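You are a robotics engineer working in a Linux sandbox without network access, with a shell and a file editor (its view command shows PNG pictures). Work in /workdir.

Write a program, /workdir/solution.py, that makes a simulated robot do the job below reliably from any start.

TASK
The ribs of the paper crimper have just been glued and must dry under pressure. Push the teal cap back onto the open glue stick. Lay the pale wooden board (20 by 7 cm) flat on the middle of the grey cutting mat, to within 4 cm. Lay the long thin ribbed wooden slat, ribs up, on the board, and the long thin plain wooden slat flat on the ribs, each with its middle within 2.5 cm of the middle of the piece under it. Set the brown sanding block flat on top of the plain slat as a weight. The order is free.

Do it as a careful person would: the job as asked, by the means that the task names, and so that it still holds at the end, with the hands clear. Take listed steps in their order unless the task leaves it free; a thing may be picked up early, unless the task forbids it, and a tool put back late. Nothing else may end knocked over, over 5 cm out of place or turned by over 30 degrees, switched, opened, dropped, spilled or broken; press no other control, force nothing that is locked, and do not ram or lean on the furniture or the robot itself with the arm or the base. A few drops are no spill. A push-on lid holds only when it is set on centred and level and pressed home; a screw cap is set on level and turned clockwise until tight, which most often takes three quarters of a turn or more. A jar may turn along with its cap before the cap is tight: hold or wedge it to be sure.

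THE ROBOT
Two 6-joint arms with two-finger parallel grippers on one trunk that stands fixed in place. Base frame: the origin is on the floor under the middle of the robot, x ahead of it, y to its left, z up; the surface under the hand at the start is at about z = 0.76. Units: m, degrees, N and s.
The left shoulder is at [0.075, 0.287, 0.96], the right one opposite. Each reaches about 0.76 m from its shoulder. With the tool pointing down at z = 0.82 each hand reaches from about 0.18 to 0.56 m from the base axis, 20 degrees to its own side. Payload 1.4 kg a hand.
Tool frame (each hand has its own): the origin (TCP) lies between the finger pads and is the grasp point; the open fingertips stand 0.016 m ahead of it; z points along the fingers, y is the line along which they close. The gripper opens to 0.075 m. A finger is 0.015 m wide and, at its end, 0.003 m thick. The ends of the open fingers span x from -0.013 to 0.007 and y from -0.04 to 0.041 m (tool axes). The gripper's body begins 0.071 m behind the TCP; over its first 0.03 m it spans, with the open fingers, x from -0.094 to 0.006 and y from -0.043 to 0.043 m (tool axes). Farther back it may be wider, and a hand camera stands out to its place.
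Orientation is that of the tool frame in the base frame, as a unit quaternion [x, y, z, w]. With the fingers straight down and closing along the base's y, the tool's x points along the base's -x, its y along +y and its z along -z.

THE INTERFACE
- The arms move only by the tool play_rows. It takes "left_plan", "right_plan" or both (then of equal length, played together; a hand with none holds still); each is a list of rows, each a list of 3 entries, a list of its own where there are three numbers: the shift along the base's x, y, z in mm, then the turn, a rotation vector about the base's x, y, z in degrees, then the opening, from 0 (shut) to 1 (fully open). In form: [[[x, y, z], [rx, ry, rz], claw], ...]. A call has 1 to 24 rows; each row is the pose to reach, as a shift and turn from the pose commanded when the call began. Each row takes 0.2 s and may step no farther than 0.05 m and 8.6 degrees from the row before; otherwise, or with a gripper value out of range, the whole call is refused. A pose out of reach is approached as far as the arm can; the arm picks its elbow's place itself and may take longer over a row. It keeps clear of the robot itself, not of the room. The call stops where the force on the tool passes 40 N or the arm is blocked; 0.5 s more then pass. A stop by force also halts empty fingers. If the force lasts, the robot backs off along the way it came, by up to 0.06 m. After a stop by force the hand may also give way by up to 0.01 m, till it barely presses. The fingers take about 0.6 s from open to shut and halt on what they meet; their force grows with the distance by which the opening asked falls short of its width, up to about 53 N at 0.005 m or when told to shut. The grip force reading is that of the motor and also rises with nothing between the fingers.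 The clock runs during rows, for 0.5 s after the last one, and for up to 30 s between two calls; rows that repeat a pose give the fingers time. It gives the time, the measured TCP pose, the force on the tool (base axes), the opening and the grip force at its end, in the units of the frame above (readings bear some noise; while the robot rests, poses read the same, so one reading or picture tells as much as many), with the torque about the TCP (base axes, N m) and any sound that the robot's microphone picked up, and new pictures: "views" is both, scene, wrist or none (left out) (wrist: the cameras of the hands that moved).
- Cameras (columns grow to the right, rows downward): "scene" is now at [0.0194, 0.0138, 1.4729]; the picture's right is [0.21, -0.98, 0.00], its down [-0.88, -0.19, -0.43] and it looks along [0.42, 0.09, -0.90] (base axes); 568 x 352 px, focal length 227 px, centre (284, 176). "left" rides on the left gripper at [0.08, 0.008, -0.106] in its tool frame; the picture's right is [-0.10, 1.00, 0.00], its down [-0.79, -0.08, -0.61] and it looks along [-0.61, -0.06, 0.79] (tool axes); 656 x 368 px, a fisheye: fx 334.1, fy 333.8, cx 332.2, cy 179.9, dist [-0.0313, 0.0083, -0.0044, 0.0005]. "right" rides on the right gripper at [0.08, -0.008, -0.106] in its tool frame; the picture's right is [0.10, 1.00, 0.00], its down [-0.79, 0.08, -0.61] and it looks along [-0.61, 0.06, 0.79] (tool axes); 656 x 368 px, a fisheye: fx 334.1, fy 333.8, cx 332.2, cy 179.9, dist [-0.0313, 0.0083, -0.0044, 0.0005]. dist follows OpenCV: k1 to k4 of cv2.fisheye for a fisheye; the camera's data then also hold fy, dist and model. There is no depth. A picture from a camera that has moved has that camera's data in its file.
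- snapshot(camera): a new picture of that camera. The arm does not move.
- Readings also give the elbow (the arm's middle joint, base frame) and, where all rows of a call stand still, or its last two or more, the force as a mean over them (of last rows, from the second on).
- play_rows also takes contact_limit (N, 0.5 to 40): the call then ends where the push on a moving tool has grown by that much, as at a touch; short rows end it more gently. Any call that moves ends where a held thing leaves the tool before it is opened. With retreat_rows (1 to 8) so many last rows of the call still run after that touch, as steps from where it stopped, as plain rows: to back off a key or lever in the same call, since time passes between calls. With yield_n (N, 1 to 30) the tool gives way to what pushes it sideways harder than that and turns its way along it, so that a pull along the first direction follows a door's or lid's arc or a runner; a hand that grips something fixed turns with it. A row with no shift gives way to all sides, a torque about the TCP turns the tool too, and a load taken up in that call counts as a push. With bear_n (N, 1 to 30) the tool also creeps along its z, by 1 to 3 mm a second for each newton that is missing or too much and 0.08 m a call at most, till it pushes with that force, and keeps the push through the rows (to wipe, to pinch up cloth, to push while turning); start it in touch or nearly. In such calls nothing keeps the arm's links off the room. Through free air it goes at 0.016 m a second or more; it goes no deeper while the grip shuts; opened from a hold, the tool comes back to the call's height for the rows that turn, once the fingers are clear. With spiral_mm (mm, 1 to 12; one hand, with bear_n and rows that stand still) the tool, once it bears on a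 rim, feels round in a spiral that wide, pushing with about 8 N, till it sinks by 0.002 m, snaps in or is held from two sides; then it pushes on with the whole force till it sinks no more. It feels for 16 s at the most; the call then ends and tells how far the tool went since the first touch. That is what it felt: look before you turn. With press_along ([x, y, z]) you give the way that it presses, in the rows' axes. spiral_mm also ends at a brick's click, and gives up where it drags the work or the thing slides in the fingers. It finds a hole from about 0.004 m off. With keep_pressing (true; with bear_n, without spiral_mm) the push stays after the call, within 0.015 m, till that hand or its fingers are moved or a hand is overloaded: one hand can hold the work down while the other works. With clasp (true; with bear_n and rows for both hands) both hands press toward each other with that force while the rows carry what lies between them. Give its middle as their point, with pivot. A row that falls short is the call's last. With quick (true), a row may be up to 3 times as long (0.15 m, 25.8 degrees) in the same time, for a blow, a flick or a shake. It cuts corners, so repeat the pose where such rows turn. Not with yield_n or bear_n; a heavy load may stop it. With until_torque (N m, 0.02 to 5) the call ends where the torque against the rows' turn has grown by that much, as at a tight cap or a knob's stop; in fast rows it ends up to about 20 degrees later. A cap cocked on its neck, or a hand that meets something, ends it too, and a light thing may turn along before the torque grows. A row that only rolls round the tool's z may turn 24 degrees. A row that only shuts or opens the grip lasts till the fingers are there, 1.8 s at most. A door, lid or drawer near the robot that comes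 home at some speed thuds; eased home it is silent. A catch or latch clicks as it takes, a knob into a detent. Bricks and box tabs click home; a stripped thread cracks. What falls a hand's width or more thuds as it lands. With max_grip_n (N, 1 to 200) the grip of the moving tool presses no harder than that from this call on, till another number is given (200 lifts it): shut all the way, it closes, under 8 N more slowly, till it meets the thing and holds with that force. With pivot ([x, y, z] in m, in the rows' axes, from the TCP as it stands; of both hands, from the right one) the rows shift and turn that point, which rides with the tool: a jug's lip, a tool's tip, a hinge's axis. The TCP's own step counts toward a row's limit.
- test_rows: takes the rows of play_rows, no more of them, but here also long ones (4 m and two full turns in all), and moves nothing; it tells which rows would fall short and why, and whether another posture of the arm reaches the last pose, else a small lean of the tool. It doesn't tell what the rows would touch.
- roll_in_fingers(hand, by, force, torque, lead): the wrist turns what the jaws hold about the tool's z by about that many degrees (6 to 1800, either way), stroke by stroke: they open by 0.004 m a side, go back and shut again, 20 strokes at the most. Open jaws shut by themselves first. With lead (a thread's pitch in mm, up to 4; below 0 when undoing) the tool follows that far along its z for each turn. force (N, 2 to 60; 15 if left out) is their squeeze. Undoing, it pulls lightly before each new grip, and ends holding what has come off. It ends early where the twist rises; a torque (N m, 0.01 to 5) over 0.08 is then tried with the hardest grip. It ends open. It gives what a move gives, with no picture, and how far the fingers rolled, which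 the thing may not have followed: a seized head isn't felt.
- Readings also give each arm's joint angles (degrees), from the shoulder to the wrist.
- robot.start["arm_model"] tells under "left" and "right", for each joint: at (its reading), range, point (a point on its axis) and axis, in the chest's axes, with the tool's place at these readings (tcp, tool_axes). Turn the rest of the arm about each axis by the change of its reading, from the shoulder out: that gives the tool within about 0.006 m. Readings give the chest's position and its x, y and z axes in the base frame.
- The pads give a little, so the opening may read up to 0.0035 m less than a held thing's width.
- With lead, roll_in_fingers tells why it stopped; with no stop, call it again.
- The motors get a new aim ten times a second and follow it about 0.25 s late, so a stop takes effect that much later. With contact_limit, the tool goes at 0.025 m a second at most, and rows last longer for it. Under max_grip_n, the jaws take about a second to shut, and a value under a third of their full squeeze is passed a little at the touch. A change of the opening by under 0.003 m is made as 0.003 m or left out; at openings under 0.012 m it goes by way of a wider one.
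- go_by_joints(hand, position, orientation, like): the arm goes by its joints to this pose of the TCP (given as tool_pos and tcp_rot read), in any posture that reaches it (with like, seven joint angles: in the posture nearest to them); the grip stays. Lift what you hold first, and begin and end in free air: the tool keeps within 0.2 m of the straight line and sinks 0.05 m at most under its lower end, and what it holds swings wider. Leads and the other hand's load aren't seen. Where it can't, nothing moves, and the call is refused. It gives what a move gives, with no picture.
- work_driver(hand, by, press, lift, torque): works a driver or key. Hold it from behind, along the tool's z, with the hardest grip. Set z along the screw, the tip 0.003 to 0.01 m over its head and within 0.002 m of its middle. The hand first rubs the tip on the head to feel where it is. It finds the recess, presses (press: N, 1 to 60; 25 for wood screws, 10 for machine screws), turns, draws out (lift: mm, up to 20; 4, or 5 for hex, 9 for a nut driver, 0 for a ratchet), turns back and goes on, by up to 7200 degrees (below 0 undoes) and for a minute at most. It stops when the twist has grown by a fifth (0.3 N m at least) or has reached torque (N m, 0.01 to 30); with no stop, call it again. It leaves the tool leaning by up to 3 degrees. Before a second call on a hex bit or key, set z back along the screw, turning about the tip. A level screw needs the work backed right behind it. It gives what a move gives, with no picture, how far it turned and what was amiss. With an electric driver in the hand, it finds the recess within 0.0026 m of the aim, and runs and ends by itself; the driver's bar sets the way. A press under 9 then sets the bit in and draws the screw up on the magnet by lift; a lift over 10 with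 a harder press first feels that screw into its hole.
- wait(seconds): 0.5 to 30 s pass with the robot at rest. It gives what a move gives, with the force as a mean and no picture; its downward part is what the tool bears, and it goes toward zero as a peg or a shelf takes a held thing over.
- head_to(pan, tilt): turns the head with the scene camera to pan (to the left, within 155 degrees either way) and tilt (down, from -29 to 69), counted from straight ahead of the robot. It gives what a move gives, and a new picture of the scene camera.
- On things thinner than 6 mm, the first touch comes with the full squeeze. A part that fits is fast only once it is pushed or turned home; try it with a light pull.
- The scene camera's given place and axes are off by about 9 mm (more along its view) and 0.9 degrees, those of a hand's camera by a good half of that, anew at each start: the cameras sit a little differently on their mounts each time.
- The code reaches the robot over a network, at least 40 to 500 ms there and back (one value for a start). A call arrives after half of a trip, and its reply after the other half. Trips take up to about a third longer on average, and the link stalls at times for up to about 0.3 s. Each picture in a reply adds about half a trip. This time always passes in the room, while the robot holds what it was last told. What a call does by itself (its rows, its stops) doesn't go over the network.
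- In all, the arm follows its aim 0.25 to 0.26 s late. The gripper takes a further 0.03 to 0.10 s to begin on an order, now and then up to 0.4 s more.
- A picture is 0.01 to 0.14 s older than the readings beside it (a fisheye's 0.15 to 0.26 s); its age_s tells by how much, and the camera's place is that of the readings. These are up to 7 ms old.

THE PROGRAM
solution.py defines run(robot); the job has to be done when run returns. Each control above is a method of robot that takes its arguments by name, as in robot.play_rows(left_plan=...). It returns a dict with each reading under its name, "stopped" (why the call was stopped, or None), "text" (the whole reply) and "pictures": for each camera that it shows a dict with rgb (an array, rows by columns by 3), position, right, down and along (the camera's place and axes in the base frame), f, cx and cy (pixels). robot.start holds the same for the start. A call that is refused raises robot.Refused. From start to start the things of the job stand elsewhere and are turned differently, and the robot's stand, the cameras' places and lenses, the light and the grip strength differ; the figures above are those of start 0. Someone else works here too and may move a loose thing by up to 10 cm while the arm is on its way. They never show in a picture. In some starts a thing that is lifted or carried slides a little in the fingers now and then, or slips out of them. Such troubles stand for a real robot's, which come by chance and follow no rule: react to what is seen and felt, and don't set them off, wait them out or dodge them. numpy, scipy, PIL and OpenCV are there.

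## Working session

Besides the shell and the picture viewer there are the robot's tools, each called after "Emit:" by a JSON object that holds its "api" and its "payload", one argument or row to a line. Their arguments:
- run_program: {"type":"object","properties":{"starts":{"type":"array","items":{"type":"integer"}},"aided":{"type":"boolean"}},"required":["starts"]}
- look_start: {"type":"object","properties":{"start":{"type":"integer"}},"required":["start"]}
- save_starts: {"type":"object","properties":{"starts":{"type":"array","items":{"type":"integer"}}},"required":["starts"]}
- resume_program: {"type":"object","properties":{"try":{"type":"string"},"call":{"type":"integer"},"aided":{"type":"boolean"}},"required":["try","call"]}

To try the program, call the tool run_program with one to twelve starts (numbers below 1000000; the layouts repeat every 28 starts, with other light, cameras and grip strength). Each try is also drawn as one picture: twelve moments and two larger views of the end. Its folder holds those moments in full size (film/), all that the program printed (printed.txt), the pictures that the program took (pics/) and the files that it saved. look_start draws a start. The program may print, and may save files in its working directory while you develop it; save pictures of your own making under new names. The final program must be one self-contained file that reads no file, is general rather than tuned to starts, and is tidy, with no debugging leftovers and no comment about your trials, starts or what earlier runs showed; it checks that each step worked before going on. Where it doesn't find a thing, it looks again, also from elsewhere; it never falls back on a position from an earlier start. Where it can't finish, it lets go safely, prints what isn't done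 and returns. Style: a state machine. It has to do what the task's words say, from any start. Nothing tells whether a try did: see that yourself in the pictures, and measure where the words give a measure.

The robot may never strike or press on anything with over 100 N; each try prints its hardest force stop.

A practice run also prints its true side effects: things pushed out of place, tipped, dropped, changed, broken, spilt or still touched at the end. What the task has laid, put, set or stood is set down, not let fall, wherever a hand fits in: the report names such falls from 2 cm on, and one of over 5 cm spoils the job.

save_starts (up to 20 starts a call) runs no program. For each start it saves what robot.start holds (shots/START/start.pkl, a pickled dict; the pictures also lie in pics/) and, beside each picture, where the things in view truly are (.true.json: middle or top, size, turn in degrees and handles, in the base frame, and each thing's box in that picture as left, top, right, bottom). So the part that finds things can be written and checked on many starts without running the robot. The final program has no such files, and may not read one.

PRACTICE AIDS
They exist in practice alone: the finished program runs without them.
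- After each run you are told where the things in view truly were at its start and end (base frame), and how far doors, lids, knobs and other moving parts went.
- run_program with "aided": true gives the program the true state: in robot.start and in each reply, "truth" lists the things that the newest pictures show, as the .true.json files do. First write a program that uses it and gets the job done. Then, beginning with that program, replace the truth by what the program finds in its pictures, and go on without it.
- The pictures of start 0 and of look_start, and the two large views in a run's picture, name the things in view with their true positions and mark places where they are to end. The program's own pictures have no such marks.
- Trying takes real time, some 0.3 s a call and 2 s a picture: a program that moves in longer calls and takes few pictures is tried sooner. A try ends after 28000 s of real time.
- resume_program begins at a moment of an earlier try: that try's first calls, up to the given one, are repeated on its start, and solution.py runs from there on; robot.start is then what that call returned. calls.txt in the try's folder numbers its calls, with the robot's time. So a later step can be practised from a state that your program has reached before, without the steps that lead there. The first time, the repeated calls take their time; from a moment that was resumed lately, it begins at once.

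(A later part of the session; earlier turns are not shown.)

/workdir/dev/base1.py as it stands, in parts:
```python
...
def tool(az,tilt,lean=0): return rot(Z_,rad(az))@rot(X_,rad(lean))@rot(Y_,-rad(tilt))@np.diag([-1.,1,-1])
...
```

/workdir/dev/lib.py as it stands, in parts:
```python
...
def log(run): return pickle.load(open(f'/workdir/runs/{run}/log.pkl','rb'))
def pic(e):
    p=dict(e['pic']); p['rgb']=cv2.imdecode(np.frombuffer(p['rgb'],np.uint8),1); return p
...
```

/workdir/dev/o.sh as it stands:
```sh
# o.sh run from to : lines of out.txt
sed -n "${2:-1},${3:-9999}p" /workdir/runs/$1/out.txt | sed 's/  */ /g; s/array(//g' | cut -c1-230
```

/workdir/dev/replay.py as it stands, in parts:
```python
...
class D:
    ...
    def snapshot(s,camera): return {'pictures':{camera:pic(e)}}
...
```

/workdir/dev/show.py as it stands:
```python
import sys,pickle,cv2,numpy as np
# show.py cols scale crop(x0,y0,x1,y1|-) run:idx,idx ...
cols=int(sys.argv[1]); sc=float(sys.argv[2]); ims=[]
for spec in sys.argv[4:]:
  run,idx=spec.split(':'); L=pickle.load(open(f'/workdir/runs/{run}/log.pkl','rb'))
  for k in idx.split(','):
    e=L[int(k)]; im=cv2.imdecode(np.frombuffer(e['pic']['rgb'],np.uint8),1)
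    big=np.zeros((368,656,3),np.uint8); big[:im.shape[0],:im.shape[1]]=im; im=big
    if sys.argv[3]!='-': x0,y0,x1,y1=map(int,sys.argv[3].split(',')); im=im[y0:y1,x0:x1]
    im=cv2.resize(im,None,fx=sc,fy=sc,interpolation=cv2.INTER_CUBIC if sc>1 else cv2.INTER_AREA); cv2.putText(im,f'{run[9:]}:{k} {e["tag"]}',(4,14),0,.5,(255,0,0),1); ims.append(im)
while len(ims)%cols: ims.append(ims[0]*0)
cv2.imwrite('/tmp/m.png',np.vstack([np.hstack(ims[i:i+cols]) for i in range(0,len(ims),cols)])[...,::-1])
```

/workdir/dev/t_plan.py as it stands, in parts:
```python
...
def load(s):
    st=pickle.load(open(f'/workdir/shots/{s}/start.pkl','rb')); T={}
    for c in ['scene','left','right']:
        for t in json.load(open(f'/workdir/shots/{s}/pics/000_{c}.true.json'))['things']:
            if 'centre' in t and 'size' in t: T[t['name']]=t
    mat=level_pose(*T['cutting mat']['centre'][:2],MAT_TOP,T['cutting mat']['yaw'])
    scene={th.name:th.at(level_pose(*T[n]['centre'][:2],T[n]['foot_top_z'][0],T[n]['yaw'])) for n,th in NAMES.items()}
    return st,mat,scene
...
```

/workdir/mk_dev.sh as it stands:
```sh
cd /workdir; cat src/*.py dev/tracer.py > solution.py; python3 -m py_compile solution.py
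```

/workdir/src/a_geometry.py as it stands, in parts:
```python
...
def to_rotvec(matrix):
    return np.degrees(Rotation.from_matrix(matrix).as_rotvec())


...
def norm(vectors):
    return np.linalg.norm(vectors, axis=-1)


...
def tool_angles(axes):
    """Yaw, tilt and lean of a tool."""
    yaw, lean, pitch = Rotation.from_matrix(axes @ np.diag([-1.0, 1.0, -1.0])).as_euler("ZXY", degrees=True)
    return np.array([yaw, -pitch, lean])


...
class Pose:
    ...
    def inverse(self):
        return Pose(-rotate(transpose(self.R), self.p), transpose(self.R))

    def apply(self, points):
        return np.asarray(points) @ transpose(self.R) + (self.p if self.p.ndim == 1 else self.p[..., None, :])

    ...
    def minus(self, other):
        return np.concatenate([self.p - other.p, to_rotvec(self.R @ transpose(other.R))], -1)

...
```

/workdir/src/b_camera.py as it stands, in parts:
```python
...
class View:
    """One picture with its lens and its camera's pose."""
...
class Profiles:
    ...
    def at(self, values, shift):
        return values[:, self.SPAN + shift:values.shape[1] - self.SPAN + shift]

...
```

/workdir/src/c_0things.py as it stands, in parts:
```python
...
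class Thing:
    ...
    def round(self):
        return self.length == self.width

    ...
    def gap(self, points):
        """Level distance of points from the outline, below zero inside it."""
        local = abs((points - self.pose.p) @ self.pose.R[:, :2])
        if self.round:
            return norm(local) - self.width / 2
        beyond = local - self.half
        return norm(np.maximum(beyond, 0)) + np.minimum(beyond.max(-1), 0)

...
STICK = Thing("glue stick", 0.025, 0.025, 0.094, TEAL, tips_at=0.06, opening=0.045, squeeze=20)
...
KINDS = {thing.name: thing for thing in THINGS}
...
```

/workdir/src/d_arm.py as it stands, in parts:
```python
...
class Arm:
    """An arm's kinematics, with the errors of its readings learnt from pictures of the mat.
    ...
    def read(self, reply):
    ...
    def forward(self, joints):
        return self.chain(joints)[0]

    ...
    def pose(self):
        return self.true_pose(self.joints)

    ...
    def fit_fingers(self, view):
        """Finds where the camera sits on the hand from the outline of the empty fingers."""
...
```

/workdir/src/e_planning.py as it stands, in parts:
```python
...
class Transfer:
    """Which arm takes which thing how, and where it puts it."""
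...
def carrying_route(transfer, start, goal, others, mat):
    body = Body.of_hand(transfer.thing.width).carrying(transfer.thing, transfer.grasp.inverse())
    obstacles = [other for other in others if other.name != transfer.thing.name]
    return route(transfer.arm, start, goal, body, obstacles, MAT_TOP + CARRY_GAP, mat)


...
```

View /tmp/m.png

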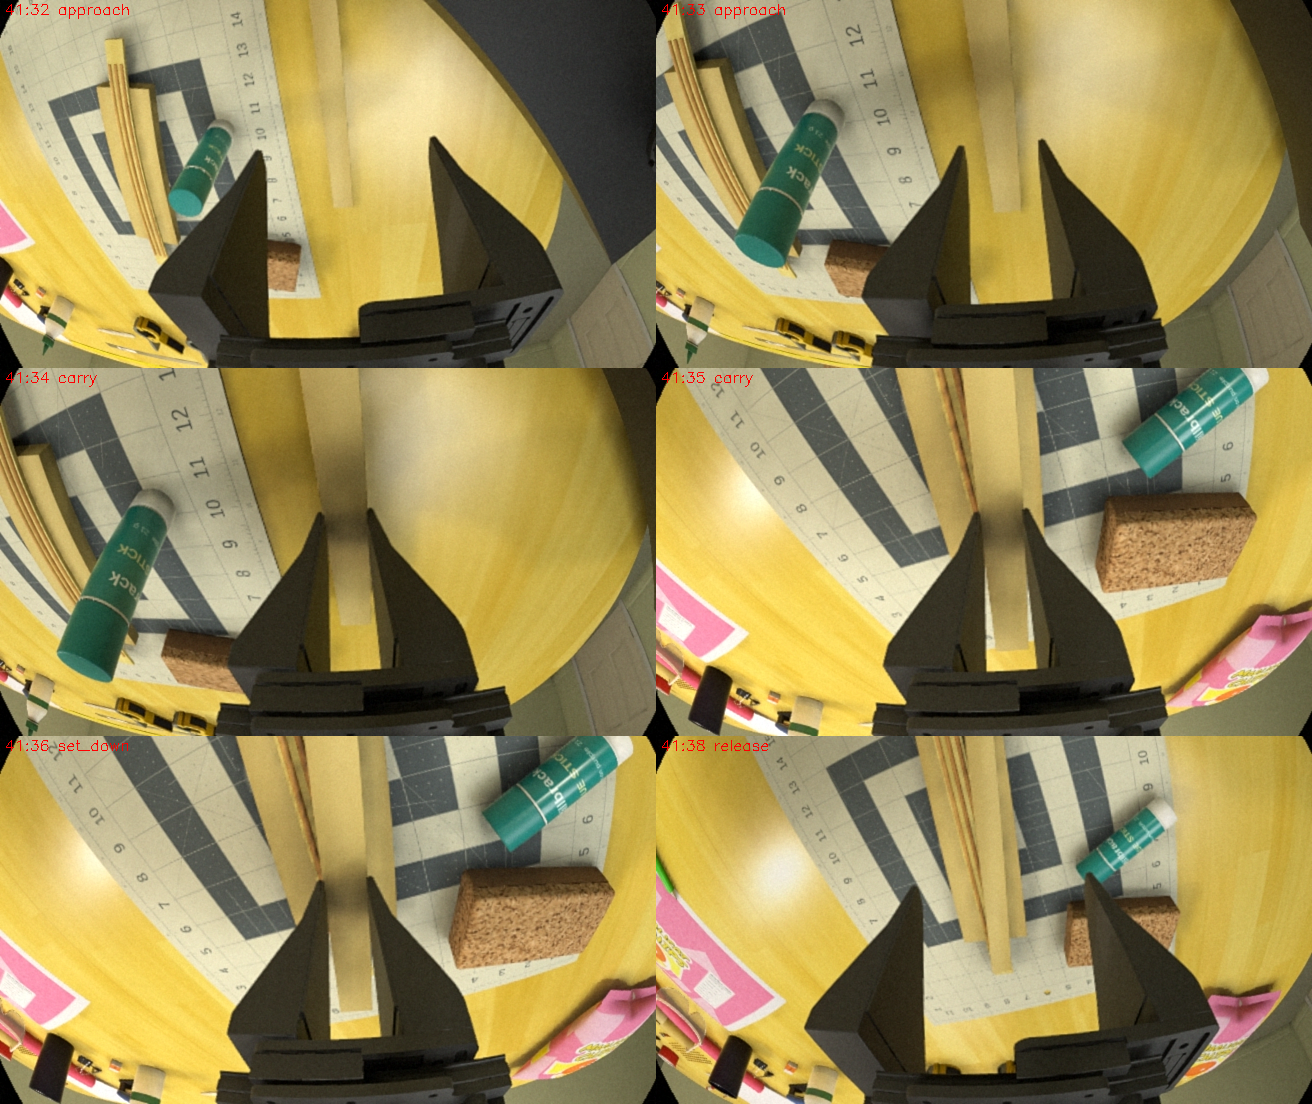

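```bash
cd /workdir && cat > dev/t_route.py <<'E'
exec(open('/workdir/dev/lib.py').read())
run,k=sys.argv[1],int(sys.argv[2]); L=log(run); e=L[k]; e2=L[k+1]
st=pickle.load(open(f'/workdir/shots/{int(run.split("start")[1])%28}/start.pkl','rb')); a=Arm(e['cam'],st)
scene={n:KINDS[n].at(Pose(*p)) for n,p in e['scene'].items()}; th=scene[e['held'][0]]; g=Pose(*e['held'][1:]); mat=Pose(*e['mat'])
start,goal=Pose(*e['tool']),Pose(*e2['tool'])
way,c=carrying_route(Transfer(a,th,g,None,0),start,goal,scene.values(),mat); s=scene[STICK.name]
for i in range(0,31,2):
    p=way[i]@g.inverse(); t=th.at(p); pts=p.apply(th.cloud); j=s.gap(pts).argmin()
    print(i,way[i].p,tool_angles(way[i].R).round(),'gap %.0f over top %.0f lever %.0f'%(s.gap(pts).min()*1e3,(pts[j,2]-s.top)*1e3,norm(pts[j]-way[i].p)*1e3))
E
python3 dev/t_route.py 018_start41 34; for s in 32 34 35 36; do n=$(grep -n '^!!' runs/018_start$s/out.txt | head -1 | cut -d: -f1); echo "--- $s"; sh dev/o.sh 018_start$s $((n-7)) $((n+9)); done
```

```text
0 [0.286 0.133 0.886] [44.  8.  0.] gap 77 over top 13 lever 20
2 [0.299 0.127 0.886] [43.  8.  0.] gap 63 over top 13 lever 27
4 [0.312 0.12  0.886] [42.  8.  0.] gap 49 over top 13 lever 27
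6 [0.326 0.113 0.886] [41.  8.  0.] gap 36 over top 13 lever 27
8 [0.339 0.107 0.895] [40.  7.  0.] gap 23 over top 22 lever 27
10 [0.352 0.1   0.895] [39.  7.  0.] gap 10 over top 22 lever 39
12 [0.366 0.093 0.895] [38.  7.  0.] gap -4 over top 22 lever 39
14 [0.379 0.087 0.895] [37.  7.  0.] gap -4 over top 22 lever 53
16 [0.392 0.08  0.895] [36.  7.  0.] gap -9 over top 23 lever 53
18 [0.406 0.073 0.895] [35.  7.  0.] gap -1 over top 22 lever 53
20 [0.419 0.067 0.895] [34.  7.  0.] gap 8 over top 23 lever 67
22 [0.432 0.06  0.894] [33.  7.  0.] gap 21 over top 22 lever 67
24 [0.446 0.053 0.891] [32.  7.  1.] gap 31 over top 20 lever 82
26 [0.459 0.047 0.866] [31.  7.  1.] gap 43 over top -5 lever 97
28 [0.472 0.04  0.841] [30.  6.  1.] gap 53 over top -30 lever 97
30 [0.486 0.033 0.823] [29.  6.  1.] gap 64 over top -47 lever 112
--- 32
 look 10 l relea 424/434 j1.5 
 placed (target-true) [-0.6 -0.6 0. 0. 0. ]
== board right tilt 25 lean 0 off -21 cost 0.5 [ 0.447 -0.14 0.762] -32 -> [0.501 0.015 0.762] 10 46s t=118 call 52
 look 11 r appro 404/407 j1.4 *board[0.3 0.5 0. 0. 0. ] 
 look 12 r appro 360/362 j1.7 *board[0.4 0.5 0. 0.1 0. ] 
 look 13 r carry 337/339 j1.0 *board[ 0.1 0.5 -0.6 0.3 1. ] op59.2 
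 HEARD/STOP carry None stopped in row 10 (right hand): the held thing left the tool; the commanded pose is now the measured one 170.2 [[ 0.5, -0.2, 0.6]), [0.1, 0.6, 0.1])] [0.0749, 0.0]
!! carry Trouble('the right arm was stopped: stopped in row 10 (right hand): the held thing left the tool; the commanded pose is now the measured one') call 69
 look 14 s surve ~board73 *board[ 1. 0.4 0. -0.2 0. ] 
== board right tilt 25 lean 0 off -21 cost 0.5 [ 0.467 -0.076 0.762] -17 -> [0.501 0.015 0.762] 10 10s t=183 call 74
 look 15 r appro 341/354 j1.0 *board[ 0.4 0.5 0. -0.4 0. ] 
 look 16 r appro 319/319 j0.7 *board[ 0. 0.4 0. -0.5 0. ] 
 look 17 r carry 278/279 j2.0 *board[-1.8 -0. 0.3 -0.5 2. ] op59.2 
 look 18 r carry 236/237 j1.2 *board[-2.5 -0.1 -0.1 -0.5 3. ] op58.9 
 look 19 r set_d 214/218 j0.8 *board[ 0.5 0.3 0.2 -0.4 1. ] op58.9 
 touch [ 0.6 1. -0.5] aim depth 0.5 F [4.7 3.5 1. ]
 look 20 r relea 307/307 j0.3 *board[-0.8 0. 0. 0.3 0. ] 
--- 34
 press [-0. -0.4 -6.3] [ 3.3 1.5 -0.3] F [ 1.7 -1.7 11.1]
 look 9 l relea 373/376 j0.8 
 look 10 l relea 428/432 j0.7 
 placed (target-true) [1. 0.4 0. 0. 0. ]
== board right tilt 8 lean 0 off 46 cost 1.6 [ 0.463 -0.232 0.762] -107 -> [ 0.475 -0.093 0.762] -50 28s t=117 call 53
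 look 11 r appro 254/272 j24.7 *board[ 0.1 0.2 0. -0.1 0. ] 
 look 12 r appro 220/252 j5.7 *board[ 0.2 0.2 0. -0. 0. ] 
!! grasp Trouble('the board is not held: the fingers are 0 mm apart') call 66
 look 13 s surve *board[-1.2 0.7 0. -0.9 0. ] 
== board right tilt 8 lean 0 off 46 cost 1.6 [ 0.459 -0.231 0.762] -107 -> [ 0.475 -0.093 0.762] -50 28s t=177 call 72
 look 14 r appro 260/290 j3.6 *board[-0.4 1.1 0. -0.4 0. ] 
 look 15 r appro 263/264 j19.5 *board[-0. 1. 0. -0.3 0. ] 
 look 16 r carry 139/142 j4.1 *board[-1.6 0.1 -1.7 -0.3 1. ] op59.2 
 look 17 r carry 169/171 j13.8 *board[-1.2 0.5 -0.3 -0. 0. ] op59.2 
 look 18 r set_d 166/167 j2.4 *board[-0.9 -0.2 0.2 0.2 1. ] op59.2 
 touch [-1.6 -0.8 -0.3] aim depth -9.4 F [-0.7 0.3 3.9]
 look 19 r relea 202/203 j1.7 *board[0.7 0.3 0. 0.2 0. ] 
--- 35
== ribbed slat right tilt 40 lean 0 off -66 cost 2.7 [ 0.678 -0.278 0.76 ] -135 -> [ 0.528 -0.008 0.774] 170 2s t=208 call 84
 look 18 r appro 353/354 j1.6 ~ribbed25 *ribbed[-1.7 0.4 0.5 -0.1 0. ] 
 disturbed [('ribbed slat', 25)]
== ribbed slat right tilt 40 lean 0 off -52 cost 2.2 [ 0.663 -0.297 0.76 ] -135 -> [ 0.528 -0.008 0.774] 170 14s t=227 call 89
 look 19 r appro 353/353 j3.1 *ribbed[-0.7 -0. 0.5 -0. 0. ] 
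 look 20 r appro 250/252 j3.0 *ribbed[-0.7 -0.3 0.5 -0.1 0. ] 
 touch [ 2.6 -4.1 6.2] aim depth -5.4 F [-1.2 0.8 2.1]
!! grasp Trouble('the fingers were held up over the ribbed slat') call 100
 look 21 s surve *ribbed[-0.8 -0.3 0.5 -0.1 0. ] 
== ribbed slat right tilt 35 lean 0 off -80 cost 2.2 [ 0.664 -0.297 0.76 ] -135 -> [ 0.528 -0.008 0.774] 170 6s t=266 call 103
 look 22 r appro 343/344 j1.5 *ribbed[-0.2 -0.4 0.5 -0.1 0. ] 
 look 23 r appro 248/250 j2.1 *ribbed[-0.2 -0.4 0.5 -0.1 0. ] 
 touch [ 0.6 -2. -0.4] aim depth -10.9 F [-4.1 0.7 2.6]
 look 24 r carry 234/237 j1.1 *ribbed[-0.3 0.1 1.2 -0.6 1. ] op18.2 
 look 25 r carry 365/365 j1.4 *ribbed[-1. -0.5 1.2 -0.5 1. ] op18.2 
 look 26 r set_d 347/347 j0.3 *ribbed[-0.9 0. 1. -0.3 1. ] op18.2 
 touch [-0.4 1. 0.3] aim depth -10.0 F [-0.4 -1.7 2.4]
--- 36
== glue stick right tilt 25 lean 0 off -1 cost 0.5 [0.526 0.003 0.762] -45 -> [ 0.615 -0.104 0.762] -45 89s t=122 call 54
 look 11 r appro 378/381 j2.2 *glue s[0.7 0.5 0.5 0. 0. ] 
 look 12 r appro 271/273 j1.2 *glue s[0.7 0.5 0.5 0. 0. ] 
 look 13 r carry 285/285 j1.4 *glue s[-0.7 -0.5 0.3 0. 1. ] op25.0 
 look 14 r carry 259/260 j3.3 *glue s[ 0.7 0.9 17.9 0. 2. ] op25.0 
 look 15 r set_d 258/259 j0.6 *glue s[ 0.8 0.4 18.3 0. 2. ] op25.0 
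 touch [ 8.2 1.8 16.4] aim depth -11.0 F [4. 1.8 7.5]
!! set_down Trouble('the glue stick was held up over its place') call 78
 touch [ 7.2 1.2 17.3] aim depth -10.6 F [2.8 1.7 8.4]
 look 16 s surve *glue s[1.7 3.5 0.5 0. 0. ] 
== glue stick right tilt 25 lean 0 off -1 cost 0.5 [0.526 0.002 0.762] -45 -> [ 0.615 -0.104 0.762] -45 61s t=227 call 86
 look 17 r appro 375/379 j0.9 *glue s[0.8 1.5 0.5 0. 0. ] 
 look 18 r appro 274/275 j0.6 *glue s[0.6 0.9 0.5 0. 0. ] 
 look 19 r carry 290/290 j1.4 *glue s[ 0. -0.4 -0.4 0. 1. ] op25.0 
 look 20 r carry 263/264 j1.1 *glue s[ 0.6 0.4 -0.5 0. 0. ] op25.0 
 look 21 r set_d 253/254 j1.6 *glue s[ 0. 1. -0.2 0. 0. ] op25.0 
 touch [ 1.2 0. -1.2] aim depth -13.0 F [5.1 2.1 4.8]
```

```bash
cd /workdir && cat > solution.py <<'E'
def run(robot):
    print(robot.start["left_tool_pos"], robot.start["left_opening"])
    for cam in ("left", "scene"):
        r = robot.snapshot(camera=cam)
        for t in r.get("truth", []):
            if t["name"] in ("spare slat", "glue stick") and "centre" in t:
                print(cam, t["name"], t["centre"], t.get("yaw"), t.get("tilt"))
E
sh dev/o.sh 018_start34 1 12; python3 dev/show.py 3 0.66 - 018_start34:1,2,11,12,14,15; grep '^==\|^!!\|dist' runs/018_start39/out.txt | cut -c1-150
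```

```text
 look 0 s surve 
 look 1 r searc 303/326 j26.5 
 look 2 l searc 383/387 j10.3 
== cap left tilt 8 lean 0 off -0 cost 1.3 [ 0.301 -0.122 0.762] -45 -> [ 0.32 -0.071 0.832] 15 5s t=40 call 12
 look 3 l appro 177/188 j2.2 *cap[ 0.6 -0.6 0. 0. 0. ] 
 look 4 l appro 85/85 j1.3 *cap[ 0.6 -0.5 0. 0. 0. ] 
 look 5 l carry 70/70 j1.4 *cap[ 0.9 -0.7 0.1 0. 1. ] op24.8 
 look 6 l carry 393/393 j2.5 *cap[ 1.2 0.2 -0.4 0. 1. ] op24.8 
 look 7 l press 367/367 j1.4 *cap[ 0.6 -0.7 -0.7 0. 15. ] op24.8 
 look 8 l press 380/380 j0.4 *cap[ 0.5 -0.2 -0.6 0. 15. ] op24.8 
 touch [ 0.8 -1. -2. ] aim depth -11.9 F [ 0.5 -1. 3.8]
 press [ 0.6 -0.2 -4.4] [ 1.6 1.1 -0.7] F [ 2.5 -3.8 6.5]
== cap right tilt -0 lean 0 off -1 cost 0.7 [ 0.298 -0.048  0.762] -45 -> [ 0.352 -0.087  0.832] -120 6s t=38 call 11
== board right tilt 8 lean 0 off -2 cost 1.9 [ 0.492 -0.109  0.762] 31 -> [ 0.464 -0.028  0.762] -10 42s t=119 call 54
   disturbed [('glue stick', 26)]
== sanding block left tilt 14 lean 0 off -3 cost 0.6 [0.468 0.08  0.762] -96 -> [0.492 0.128 0.762] -90 53s t=142 call 61
   disturbed [('glue stick', 25)]
== board right tilt 8 lean 0 off -2 cost 1.9 [ 0.492 -0.109  0.762] 31 -> [ 0.464 -0.028  0.762] -10 20s t=182 call 68
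   disturbed [('glue stick', 24)]
== sanding block left tilt 14 lean 0 off -3 cost 0.6 [0.468 0.08  0.762] -96 -> [0.492 0.128 0.762] -90 53s t=223 call 79
   disturbed [('glue stick', 24)]
== board right tilt 8 lean 0 off -2 cost 1.9 [ 0.492 -0.109  0.762] 31 -> [ 0.464 -0.028  0.762] -10 27s t=265 call 86
   disturbed [('glue stick', 25)]
== sanding block left tilt 14 lean 0 off -3 cost 0.6 [0.468 0.08  0.762] -96 -> [0.492 0.128 0.762] -90 28s t=306 call 97
   disturbed [('glue stick', 25)]
== board right tilt 8 lean 0 off -2 cost 1.9 [ 0.492 -0.109  0.762] 31 -> [ 0.464 -0.028  0.762] -10 17s t=347 call 104
   disturbed [('glue stick', 25)]
== sanding block left tilt 14 lean 0 off -3 cost 0.6 [0.468 0.08  0.762] -96 -> [0.492 0.128 0.762] -90 34s t=390 call 115
   disturbed [('glue stick', 25)]
== board right tilt 8 lean 0 off -2 cost 1.9 [ 0.492 -0.109  0.762] 31 -> [ 0.464 -0.028  0.762] -10 11s t=432 call 122
   disturbed [('glue stick', 24)]
== sanding block left tilt 14 lean 0 off -3 cost 0.6 [0.468 0.08  0.762] -96 -> [0.492 0.128 0.762] -90 27s t=472 call 133
   disturbed [('glue stick', 24)]
== board right tilt 8 lean 0 off -2 cost 1.9 [ 0.492 -0.109  0.762] 31 -> [ 0.464 -0.028  0.762] -10 13s t=519 call 140
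   disturbed [('glue stick', 25)]
== sanding block left tilt 14 lean 0 off -3 cost 0.6 [0.468 0.08  0.762] -96 -> [0.492 0.128 0.762] -90 18s t=562 call 151
   disturbed [('glue stick', 25)]
== board right tilt 8 lean 0 off -2 cost 1.9 [ 0.492 -0.109  0.762] 31 -> [ 0.464 -0.028  0.762] -10 11s t=604 call 158
== ribbed slat right tilt 30 lean 0 off -124 cost 2.9 [ 0.705 -0.084  0.76 ] 45 -> [ 0.464 -0.029  0.774] -10 6s t=678 call 190
== plain slat left tilt 14 lean 0 off -3 cost 0.2 [0.339 0.194 0.76 ] -135 -> [ 0.464 -0.029  0.779] 170 7s t=739 call 221
== sanding block left tilt 14 lean 0 off -3 cost 0.1 [0.468 0.081 0.762] -96 -> [ 0.463 -0.029  0.782] -10 2s t=807 call 253
```

Emit:
{"api": "resume_program", "payload": {
  "try": "018_start41",
  "call": 165,
  "aided": true
}}

```text
start 41: the program ran to its end; ended at 391 s after 2 calls; force stops 0; side effects: spare slat is still touched; picture: runs/019_start41/film.png
truly, at the start (base frame, m): glue stick middle [0.349, 0.069, 0.806], turned -72.0 degrees; scrap board middle [0.388, -0.141, 0.768], turned -15.0 degrees; cutting mat top [0.446, 0.019, 0.762], turned -45.0 degrees; three-rib crimper slat middle [0.704, -0.146, 0.762], turned 45.0 degrees; spare slat middle [0.245, 0.104, 0.762], turned 45.0 degrees; sanding block middle [0.469, 0.089, 0.777], turned 142.0 degrees; glue stick cap middle [0.262, -0.021, 0.774], turned -45.0 degrees; cutting mat middle [0.446, 0.019, 0.761], turned -45.0 degrees; pen button middle [0.576, -0.409, 0.767], slid to -0.0 (shut 0.0, open 0.005); ballpoint pen middle [0.63, -0.37, 0.768], turned -144.0 degrees
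truly, at the end (base frame, m): glue stick middle [0.35, 0.069, 0.806], turned -72.0 degrees; scrap board middle [0.449, 0.019, 0.768], turned 31.0 degrees; cutting mat top [0.447, 0.018, 0.762], turned -45.0 degrees; three-rib crimper slat middle [0.449, 0.019, 0.776], turned 31.0 degrees; spare slat middle [0.324, 0.073, 0.858], turned 39.0 degrees; sanding block middle [0.476, 0.178, 0.777], turned 120.0 degrees; glue stick cap middle [0.35, 0.069, 0.844], turned -107.0 degrees; cutting mat middle [0.447, 0.018, 0.761], turned -45.0 degrees
truly, parts that move: pen button slides from 0 (shut) to 5 (open) mm: -0 at the start, -0 to -0 on the way, -0 at the end
[0.3649, 0.1071, 0.8974] 0.0182
left glue stick [0.35, 0.069, 0.806] -72.0 0
left spare slat [0.324, 0.073, 0.858] 39.0 22
scene glue stick [0.35, 0.069, 0.806] -72.0 0
scene spare slat [0.324, 0.073, 0.858] 39.0 22
```

View /tmp/m.png

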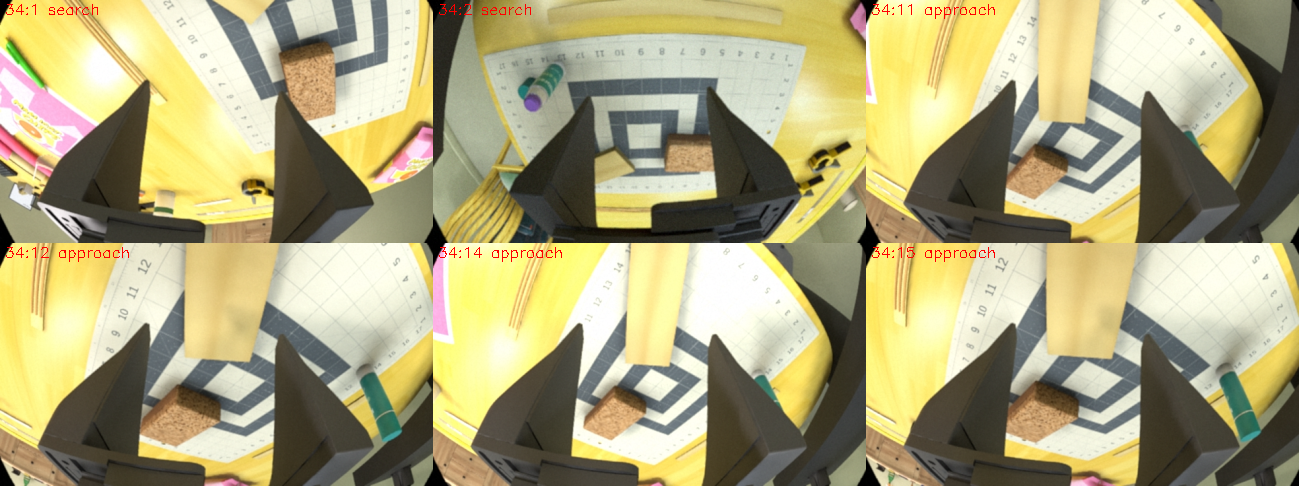

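```bash
cd /workdir && sh mk_dev.sh && cat > dev/t_jump.py <<'E'
exec(open('/workdir/dev/lib.py').read())
run,cam=sys.argv[1],sys.argv[2]; L=log(run)
st=pickle.load(open(f'/workdir/shots/{int(run.split("start")[1])%28}/start.pkl','rb')); a=Arm(cam,st)
for k,e in enumerate(L[:int(sys.argv[3])]):
    if e['cam']!=cam: continue
    v=View(pic(e)); reg=Pose(*e['pose']); m=Pose(*e['mount']); tool=reg@m.inverse(); fk=a.forward(e['joints'])
    told=v.pose@a.mount.inverse()
    print(k,e['tag'][:5],e['joints'].round(0),'seen-fk',(tool.minus(fk)*[1e3,1e3,1e3,1,1,1]).round(1),'model-seen',(Pose(*e['tool']).minus(tool)*[1e3,1e3,1e3,1,1,1]).round(1),'age',e['pic'].get('age_s'),'mount',(m.minus(a.mount)*[1e3,1e3,1e3,1,1,1]).round(1))
E
python3 dev/t_jump.py 018_start34 right 30; sh dev/o.sh 018_start39 14 30
```

```text
1 searc [14. 47. 55. 68. 90. -0.] seen-fk [ 19.2  13.7 -10.9  -0.5  -1.   -2.2] model-seen [ 0.2  0.1  0.1  0.  -0.  -0. ] age 0.215 mount [-0.  -0.4  0.2  0.1 -0.1 -0.1]
11 appro [ 13.  32.  80.  69.  89. -62.] seen-fk [  1.4  19.6 -14.1  -0.6  -0.9  -2.1] model-seen [-4.3  1.8 -0.9  0.  -0.  -0. ] age 0.208 mount [ 0.3 -1.2  0.5 -0.2 -0.2 -0.2]
12 appro [ 15.  42.  79.  55.  82. -60.] seen-fk [  1.7  21.4 -11.7  -1.   -0.9  -2.1] model-seen [-0.2 -0.4 -0.1 -0.  -0.  -0. ] age 0.226 mount [ 0.8 -1.4  0.8 -0.4 -0.5 -0.1]
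14 appro [ 11.  35.  75.  72.  89. -64.] seen-fk [  1.6  20.4 -14.3  -1.   -0.8  -2. ] model-seen [-0.1  0.2 -0.1  0.   0.  -0. ] age 0.218 mount [ 0.8 -1.4  0.8 -0.4 -0.5 -0.2]
15 appro [ 15.  40.  83.  53.  82. -60.] seen-fk [ 1.6  3.4  2.  -1.3 -0.8 -2. ] model-seen [-0.1  0.  -0.   0.   0.  -0. ] age 0.222 mount [-14.3   3.3  17.2  -0.6  -0.8  -0.1]
16 carry [ 17.  45.  85.  47.  82. -59.] seen-fk [ 0.9  4.6  1.4 -1.3 -0.8 -1.9] model-seen [ 0.1 -0.1  0.2  0.  -0.  -0. ] age 0.218 mount [-14.5   3.2  17.1  -0.6  -0.7  -0.1]
17 carry [ 35.  45.  82.  55.  80. -97.] seen-fk [ 4.   2.2  1.8 -1.  -1.4 -1.9] model-seen [-0.6  0.  -0.1  0.  -0.  -0. ] age 0.221 mount [-14.5   3.5  17.1  -0.6  -0.7   0.1]
18 set_d [ 34.  50.  77.  56.  80. -99.] seen-fk [ 2.5  4.1  1.6 -1.2 -1.5 -1.7] model-seen [ 0.2 -0.2  0.   0.  -0.  -0. ] age 0.213 mount [-14.5   3.3  17.1  -0.7  -0.7   0.1]
19 relea [ 34.  47.  75.  61.  80. -99.] seen-fk [ 2.6  3.6  1.1 -1.2 -1.5 -1.7] model-seen [ 0.2  0.1 -0.   0.  -0.  -0. ] age 0.221 mount [-14.4   3.3  17.2  -0.7  -0.7   0.1]
20 relea [  26.   47.   55.   79.   88. -107.] seen-fk [ 1.8  5.4  2.4 -1.  -1.3 -1.7] model-seen [ 0.1 -0.1 -0.  -0.  -0.  -0. ] age 0.207 mount [-14.4   3.5  17.2  -0.5  -0.7   0. ]
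21 appro [-10.  54.  42.  79.  80. -56.] seen-fk [-0.1  6.5  1.6 -1.5 -0.4 -1.9] model-seen [-0.1  0.1  0.   0.  -0.  -0. ] age 0.225 mount [-14.6   3.3  17.2  -0.7  -0.6   0. ]
22 appro [ -4.  61.  49.  62.  78. -50.] seen-fk [ 0.1  6.2  2.  -1.4 -0.3 -2.1] model-seen [-0.  0.  0.  0. -0.  0.] age 0.21 mount [-14.7   3.3  17.1  -0.6  -0.6   0. ]
23 carry [ -4.  63.  51.  58.  78. -51.] seen-fk [ 0.   5.3  0.5 -1.3 -0.3 -2.2] model-seen [-0.1  0.2  0.2  0.  -0.   0. ] age 0.223 mount [-14.8   3.3  17.   -0.6  -0.5   0. ]
24 carry [ 27.  48.  74.  56. 102.  75.] seen-fk [ 4.5  5.6  1.2 -0.7 -1.2 -2.1] model-seen [-0. -0. -0.  0. -0.  0.] age 0.206 mount [-14.8   3.4  17.   -0.5  -0.5  -0.1]
25 set_d [ 27.  49.  75.  53. 103.  74.] seen-fk [ 4.4  5.9  1.4 -0.7 -1.2 -2.2] model-seen [-0.  -0.1 -0.  -0.   0.   0. ] age 0.209 mount [-14.8   3.4  17.   -0.5  -0.5  -0.2]
26 relea [ 27.  47.  71.  59. 103.  75.] seen-fk [ 4.   6.   0.4 -0.8 -1.2 -2.1] model-seen [ 0.1 -0.   0.1  0.  -0.  -0. ] age 0.2 mount [-14.8   3.4  17.   -0.5  -0.5  -0.1]
27 relea [24. 45. 61. 75. 89. 72.] seen-fk [ 4.   6.8  0.1 -1.2 -0.9 -1.8] model-seen [ 0.1 -0.  -0.1  0.  -0.  -0. ] age 0.201 mount [-14.7   3.7  17.1  -0.4  -0.6  -0. ]
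28 appro [49. 55. 43. 82. 89.  3.] seen-fk [ 3.5  6.   1.1 -0.9 -1.3 -2.2] model-seen [ 0.1  0.2  0.   0.  -0.   0. ] age 0.224 mount [-14.7   3.7  17.   -0.3  -0.6  -0.1]
29 appro [50. 51. 67. 48. 90.  3.] seen-fk [ 2.7  5.   0.1 -0.2 -0.9 -2.4] model-seen [ 0.1  0.1  0.1  0.  -0.   0. ] age 0.216 mount [-14.7   3.7  17.   -0.3  -0.6  -0.1]
 HEARD/STOP press_cap snap None 105.4 [[ 0.6, -0.1, 0.3]), [ 0.5, -0.1, 10. ])] [0.075, 0.0246]
 press [-0.1 0.3 -4.5] [ 2.5 1.6 -2.3] F [ 0.5 -0.1 10. ]
 look 9 r relea 246/261 j0.4 
 look 10 r relea 305/311 j0.3 
 placed (target-true) [ 0.7 -0.2 0. 0. 0. ]
== board right tilt 8 lean 0 off -2 cost 1.9 [ 0.492 -0.109 0.762] 31 -> [ 0.464 -0.028 0.762] -10 42s t=119 call 54
 look 11 r appro 337/355 j1.5 *board[ 0.2 -0.5 0. -0.3 0. ] 
 look 12 r appro 271/271 j1.7 ~glue s25 glue s[-10. 22. 0. 0. 0.] *board[ 0.2 -0.5 0. -0.3 0. ] 
 disturbed [('glue stick', 26)]
== sanding block left tilt 14 lean 0 off -3 cost 0.6 [0.468 0.08 0.762] -96 -> [0.492 0.128 0.762] -90 53s t=142 call 61
 look 13 l appro 309/325 j0.8 ~glue s25 *sandin[0.8 0.3 0. 0. 0. ] 
 disturbed [('glue stick', 25)]
== board right tilt 8 lean 0 off -2 cost 1.9 [ 0.492 -0.109 0.762] 31 -> [ 0.464 -0.028 0.762] -10 20s t=182 call 68
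 look 14 r appro 323/339 j0.3 *board[ 0.3 -0.4 0. -0.3 0. ] 
 look 15 r appro 275/276 j0.5 ~glue s25 glue s[-10. 22. 0. 0. 0.] *board[ 0.1 -0.5 0. -0.4 0. ] 
 disturbed [('glue stick', 24)]
== sanding block left tilt 14 lean 0 off -3 cost 0.6 [0.468 0.08 0.762] -96 -> [0.492 0.128 0.762] -90 53s t=223 call 79
```

```bash
cd /workdir && cat > dev/t_mount.py <<'E'
exec(open('/workdir/dev/lib.py').read())
rows=[]
for r in sys.argv[1:]:
  run=r.rstrip('/').split('/')[-1]; L=log(run)
  st=pickle.load(open(f'/workdir/shots/{int(run.split("start")[1])%28}/start.pkl','rb'))
  for cam in('left','right'):
    E=[e for e in L if e['cam']==cam and not e['held']]; a=Arm(cam,st); m0=a.mount; o=[]
    if not E: continue
    for e in E[:4]:
        a.opening=e['opening']; f=a.fit_fingers(View(pic(e))); o.append(f'{f.agreeing}/{f.expected}')
        if len(o)==1: first=a.mount
    d=(m0.inverse()@a.mount); print(run[4:],cam[0],*o,(d.p*1e3).round(1),to_rotvec(d.R).round(1),'first-last',((a.mount.inverse()@first).p*1e3).round(1))
E
python3 dev/t_mount.py runs/018* runs/017* | head -30; python3 dev/show.py 2 1 - 018_start39:11,12
```

```text
start29 l 68/90 63/90 63/90 56/90 [3.3 0.  3.4] [ 0.   0.2 -0. ] first-last [-0.5 -0.1 -0. ]
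start29 r 80/90 77/90 79/90 56/90 [ 2.9 -0.5  4.3] [-0.  -0.3  0.3] first-last [-0.7  0.1  0.1]
start30 l 70/90 81/90 71/90 77/90 [6.5 3.6 7.6] [0.5 0.6 0.3] first-last [ 0.6 -0.2  0.2]
start30 r 85/90 79/90 69/90 65/90 [-3.6  3.3  2.3] [ 0.2  0.1 -0.5] first-last [ 0.7  0.  -0.4]
start32 l 80/90 83/90 78/90 81/90 [ 1.  -2.6  5.1] [ 0.1 -0.  -0.1] first-last [-0.  -0.3  0. ]
start32 r 86/90 66/90 78/90 68/90 [ 1.5  2.5 -2.3] [ 0.2 -0.1  0. ] first-last [-0.2 -0.1 -0.1]
start33 l 72/90 70/90 83/90 82/90 [-2.8  0.   8.4] [-0.4 -0.1  0.6] first-last [-0.5 -0.2 -0.2]
start33 r 83/90 78/90 87/90 69/90 [-1.5 -3.2  1.6] [-0.2  0.   0.2] first-last [-0.1  0.1 -0.1]
start34 l 57/90 67/90 68/90 47/90 [2.3 2.5 7.1] [ 0.3 -0.  -0.1] first-last [-0.3 -0.4  0.2]
start34 r 23/90 28/90 26/90 9/90 [0. 0. 0.] [0. 0. 0.] first-last [0. 0. 0.]
start35 l 62/90 84/90 87/90 82/90 [-3.9 -0.4  0.7] [ 0.4 -0.1  0.3] first-last [-0.3 -0.3  0.2]
start35 r 87/90 83/90 71/90 77/90 [ 4.  -1.1  9.7] [-0.1  0.2  0.7] first-last [ 0.3  0.  -0. ]
start36 l 70/90 64/90 65/90 81/90 [0.5 3.5 6.2] [-0.4 -0.1 -0.3] first-last [-0.2  0.  -0.2]
start36 r 78/90 87/90 80/90 89/90 [ 2.1 -0.1  3.4] [-0.1  0.1 -0.3] first-last [0.3 0.1 0. ]
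start37 l 52/90 65/90 45/90 43/90 [-2.3  1.7 -0.5] [ 0.2 -0.1  0. ] first-last [-0.2 -0.3  0.4]
start37 r 60/90 72/90 72/90 63/90 [-4.9 -2.3 -2.3] [ 0.1 -0.1 -0.4] first-last [ 0.3 -0.2 -0. ]
start38 l 70/90 [ 0.3 -4.4  2. ] [ 0.3 -0.1 -0.3] first-last [0. 0. 0.]
start38 r 78/90 54/90 71/90 67/90 [-3.2 -0.  -0.9] [0.2 0.1 0.1] first-last [ 0.6 -0.3 -0.2]
start39 l 82/90 75/90 74/90 73/90 [ 2.5 -0.4 10.8] [0.2 0.1 0.3] first-last [-0.1 -0.1  0. ]
start39 r 86/90 75/90 80/90 67/90 [ 0.3 -4.  -6.2] [0.2 0.3 0. ] first-last [ 0.4 -0.3  0. ]
start40 l 76/90 54/90 64/90 84/90 [ 3.3 -4.1  3.3] [0.3 0.2 0.4] first-last [-0.3 -0.2 -0.1]
start40 r 85/90 77/90 82/90 81/90 [-3.6 -2.3 -9. ] [-0.1 -0.2  0. ] first-last [-0.3  0.2  0. ]
start41 l 72/90 74/90 79/90 76/90 [-4.5 -0.6 -2. ] [ 0.  -0.6 -0.2] first-last [-0.6  0.   0.1]
start41 r 82/90 46/90 74/90 83/90 [0.2 3.2 7.2] [-0.3  0.   0.3] first-last [ 0.  -0.2 -0.1]
start0 l 77/90 65/90 72/90 72/90 [ 1.8  0.8 11.2] [-0.1 -0.1  0.2] first-last [-0.5 -0.  -0.2]
start0 r 84/90 77/90 81/90 83/90 [ 5.4 -2.2 11.4] [ 0.   0.3 -0.3] first-last [ 0.3  0.  -0. ]
start3 l 78/90 71/90 64/90 59/90 [  4.7  -2.4 -13.7] [-0.2  0.   0.4] first-last [-0.9  0.1 -0.2]
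start3 r 82/90 72/90 49/90 75/90 [ 2.9 -3.7  0. ] [-0.2 -0.2 -0.6] first-last [-0.1  0.2 -0.2]
```

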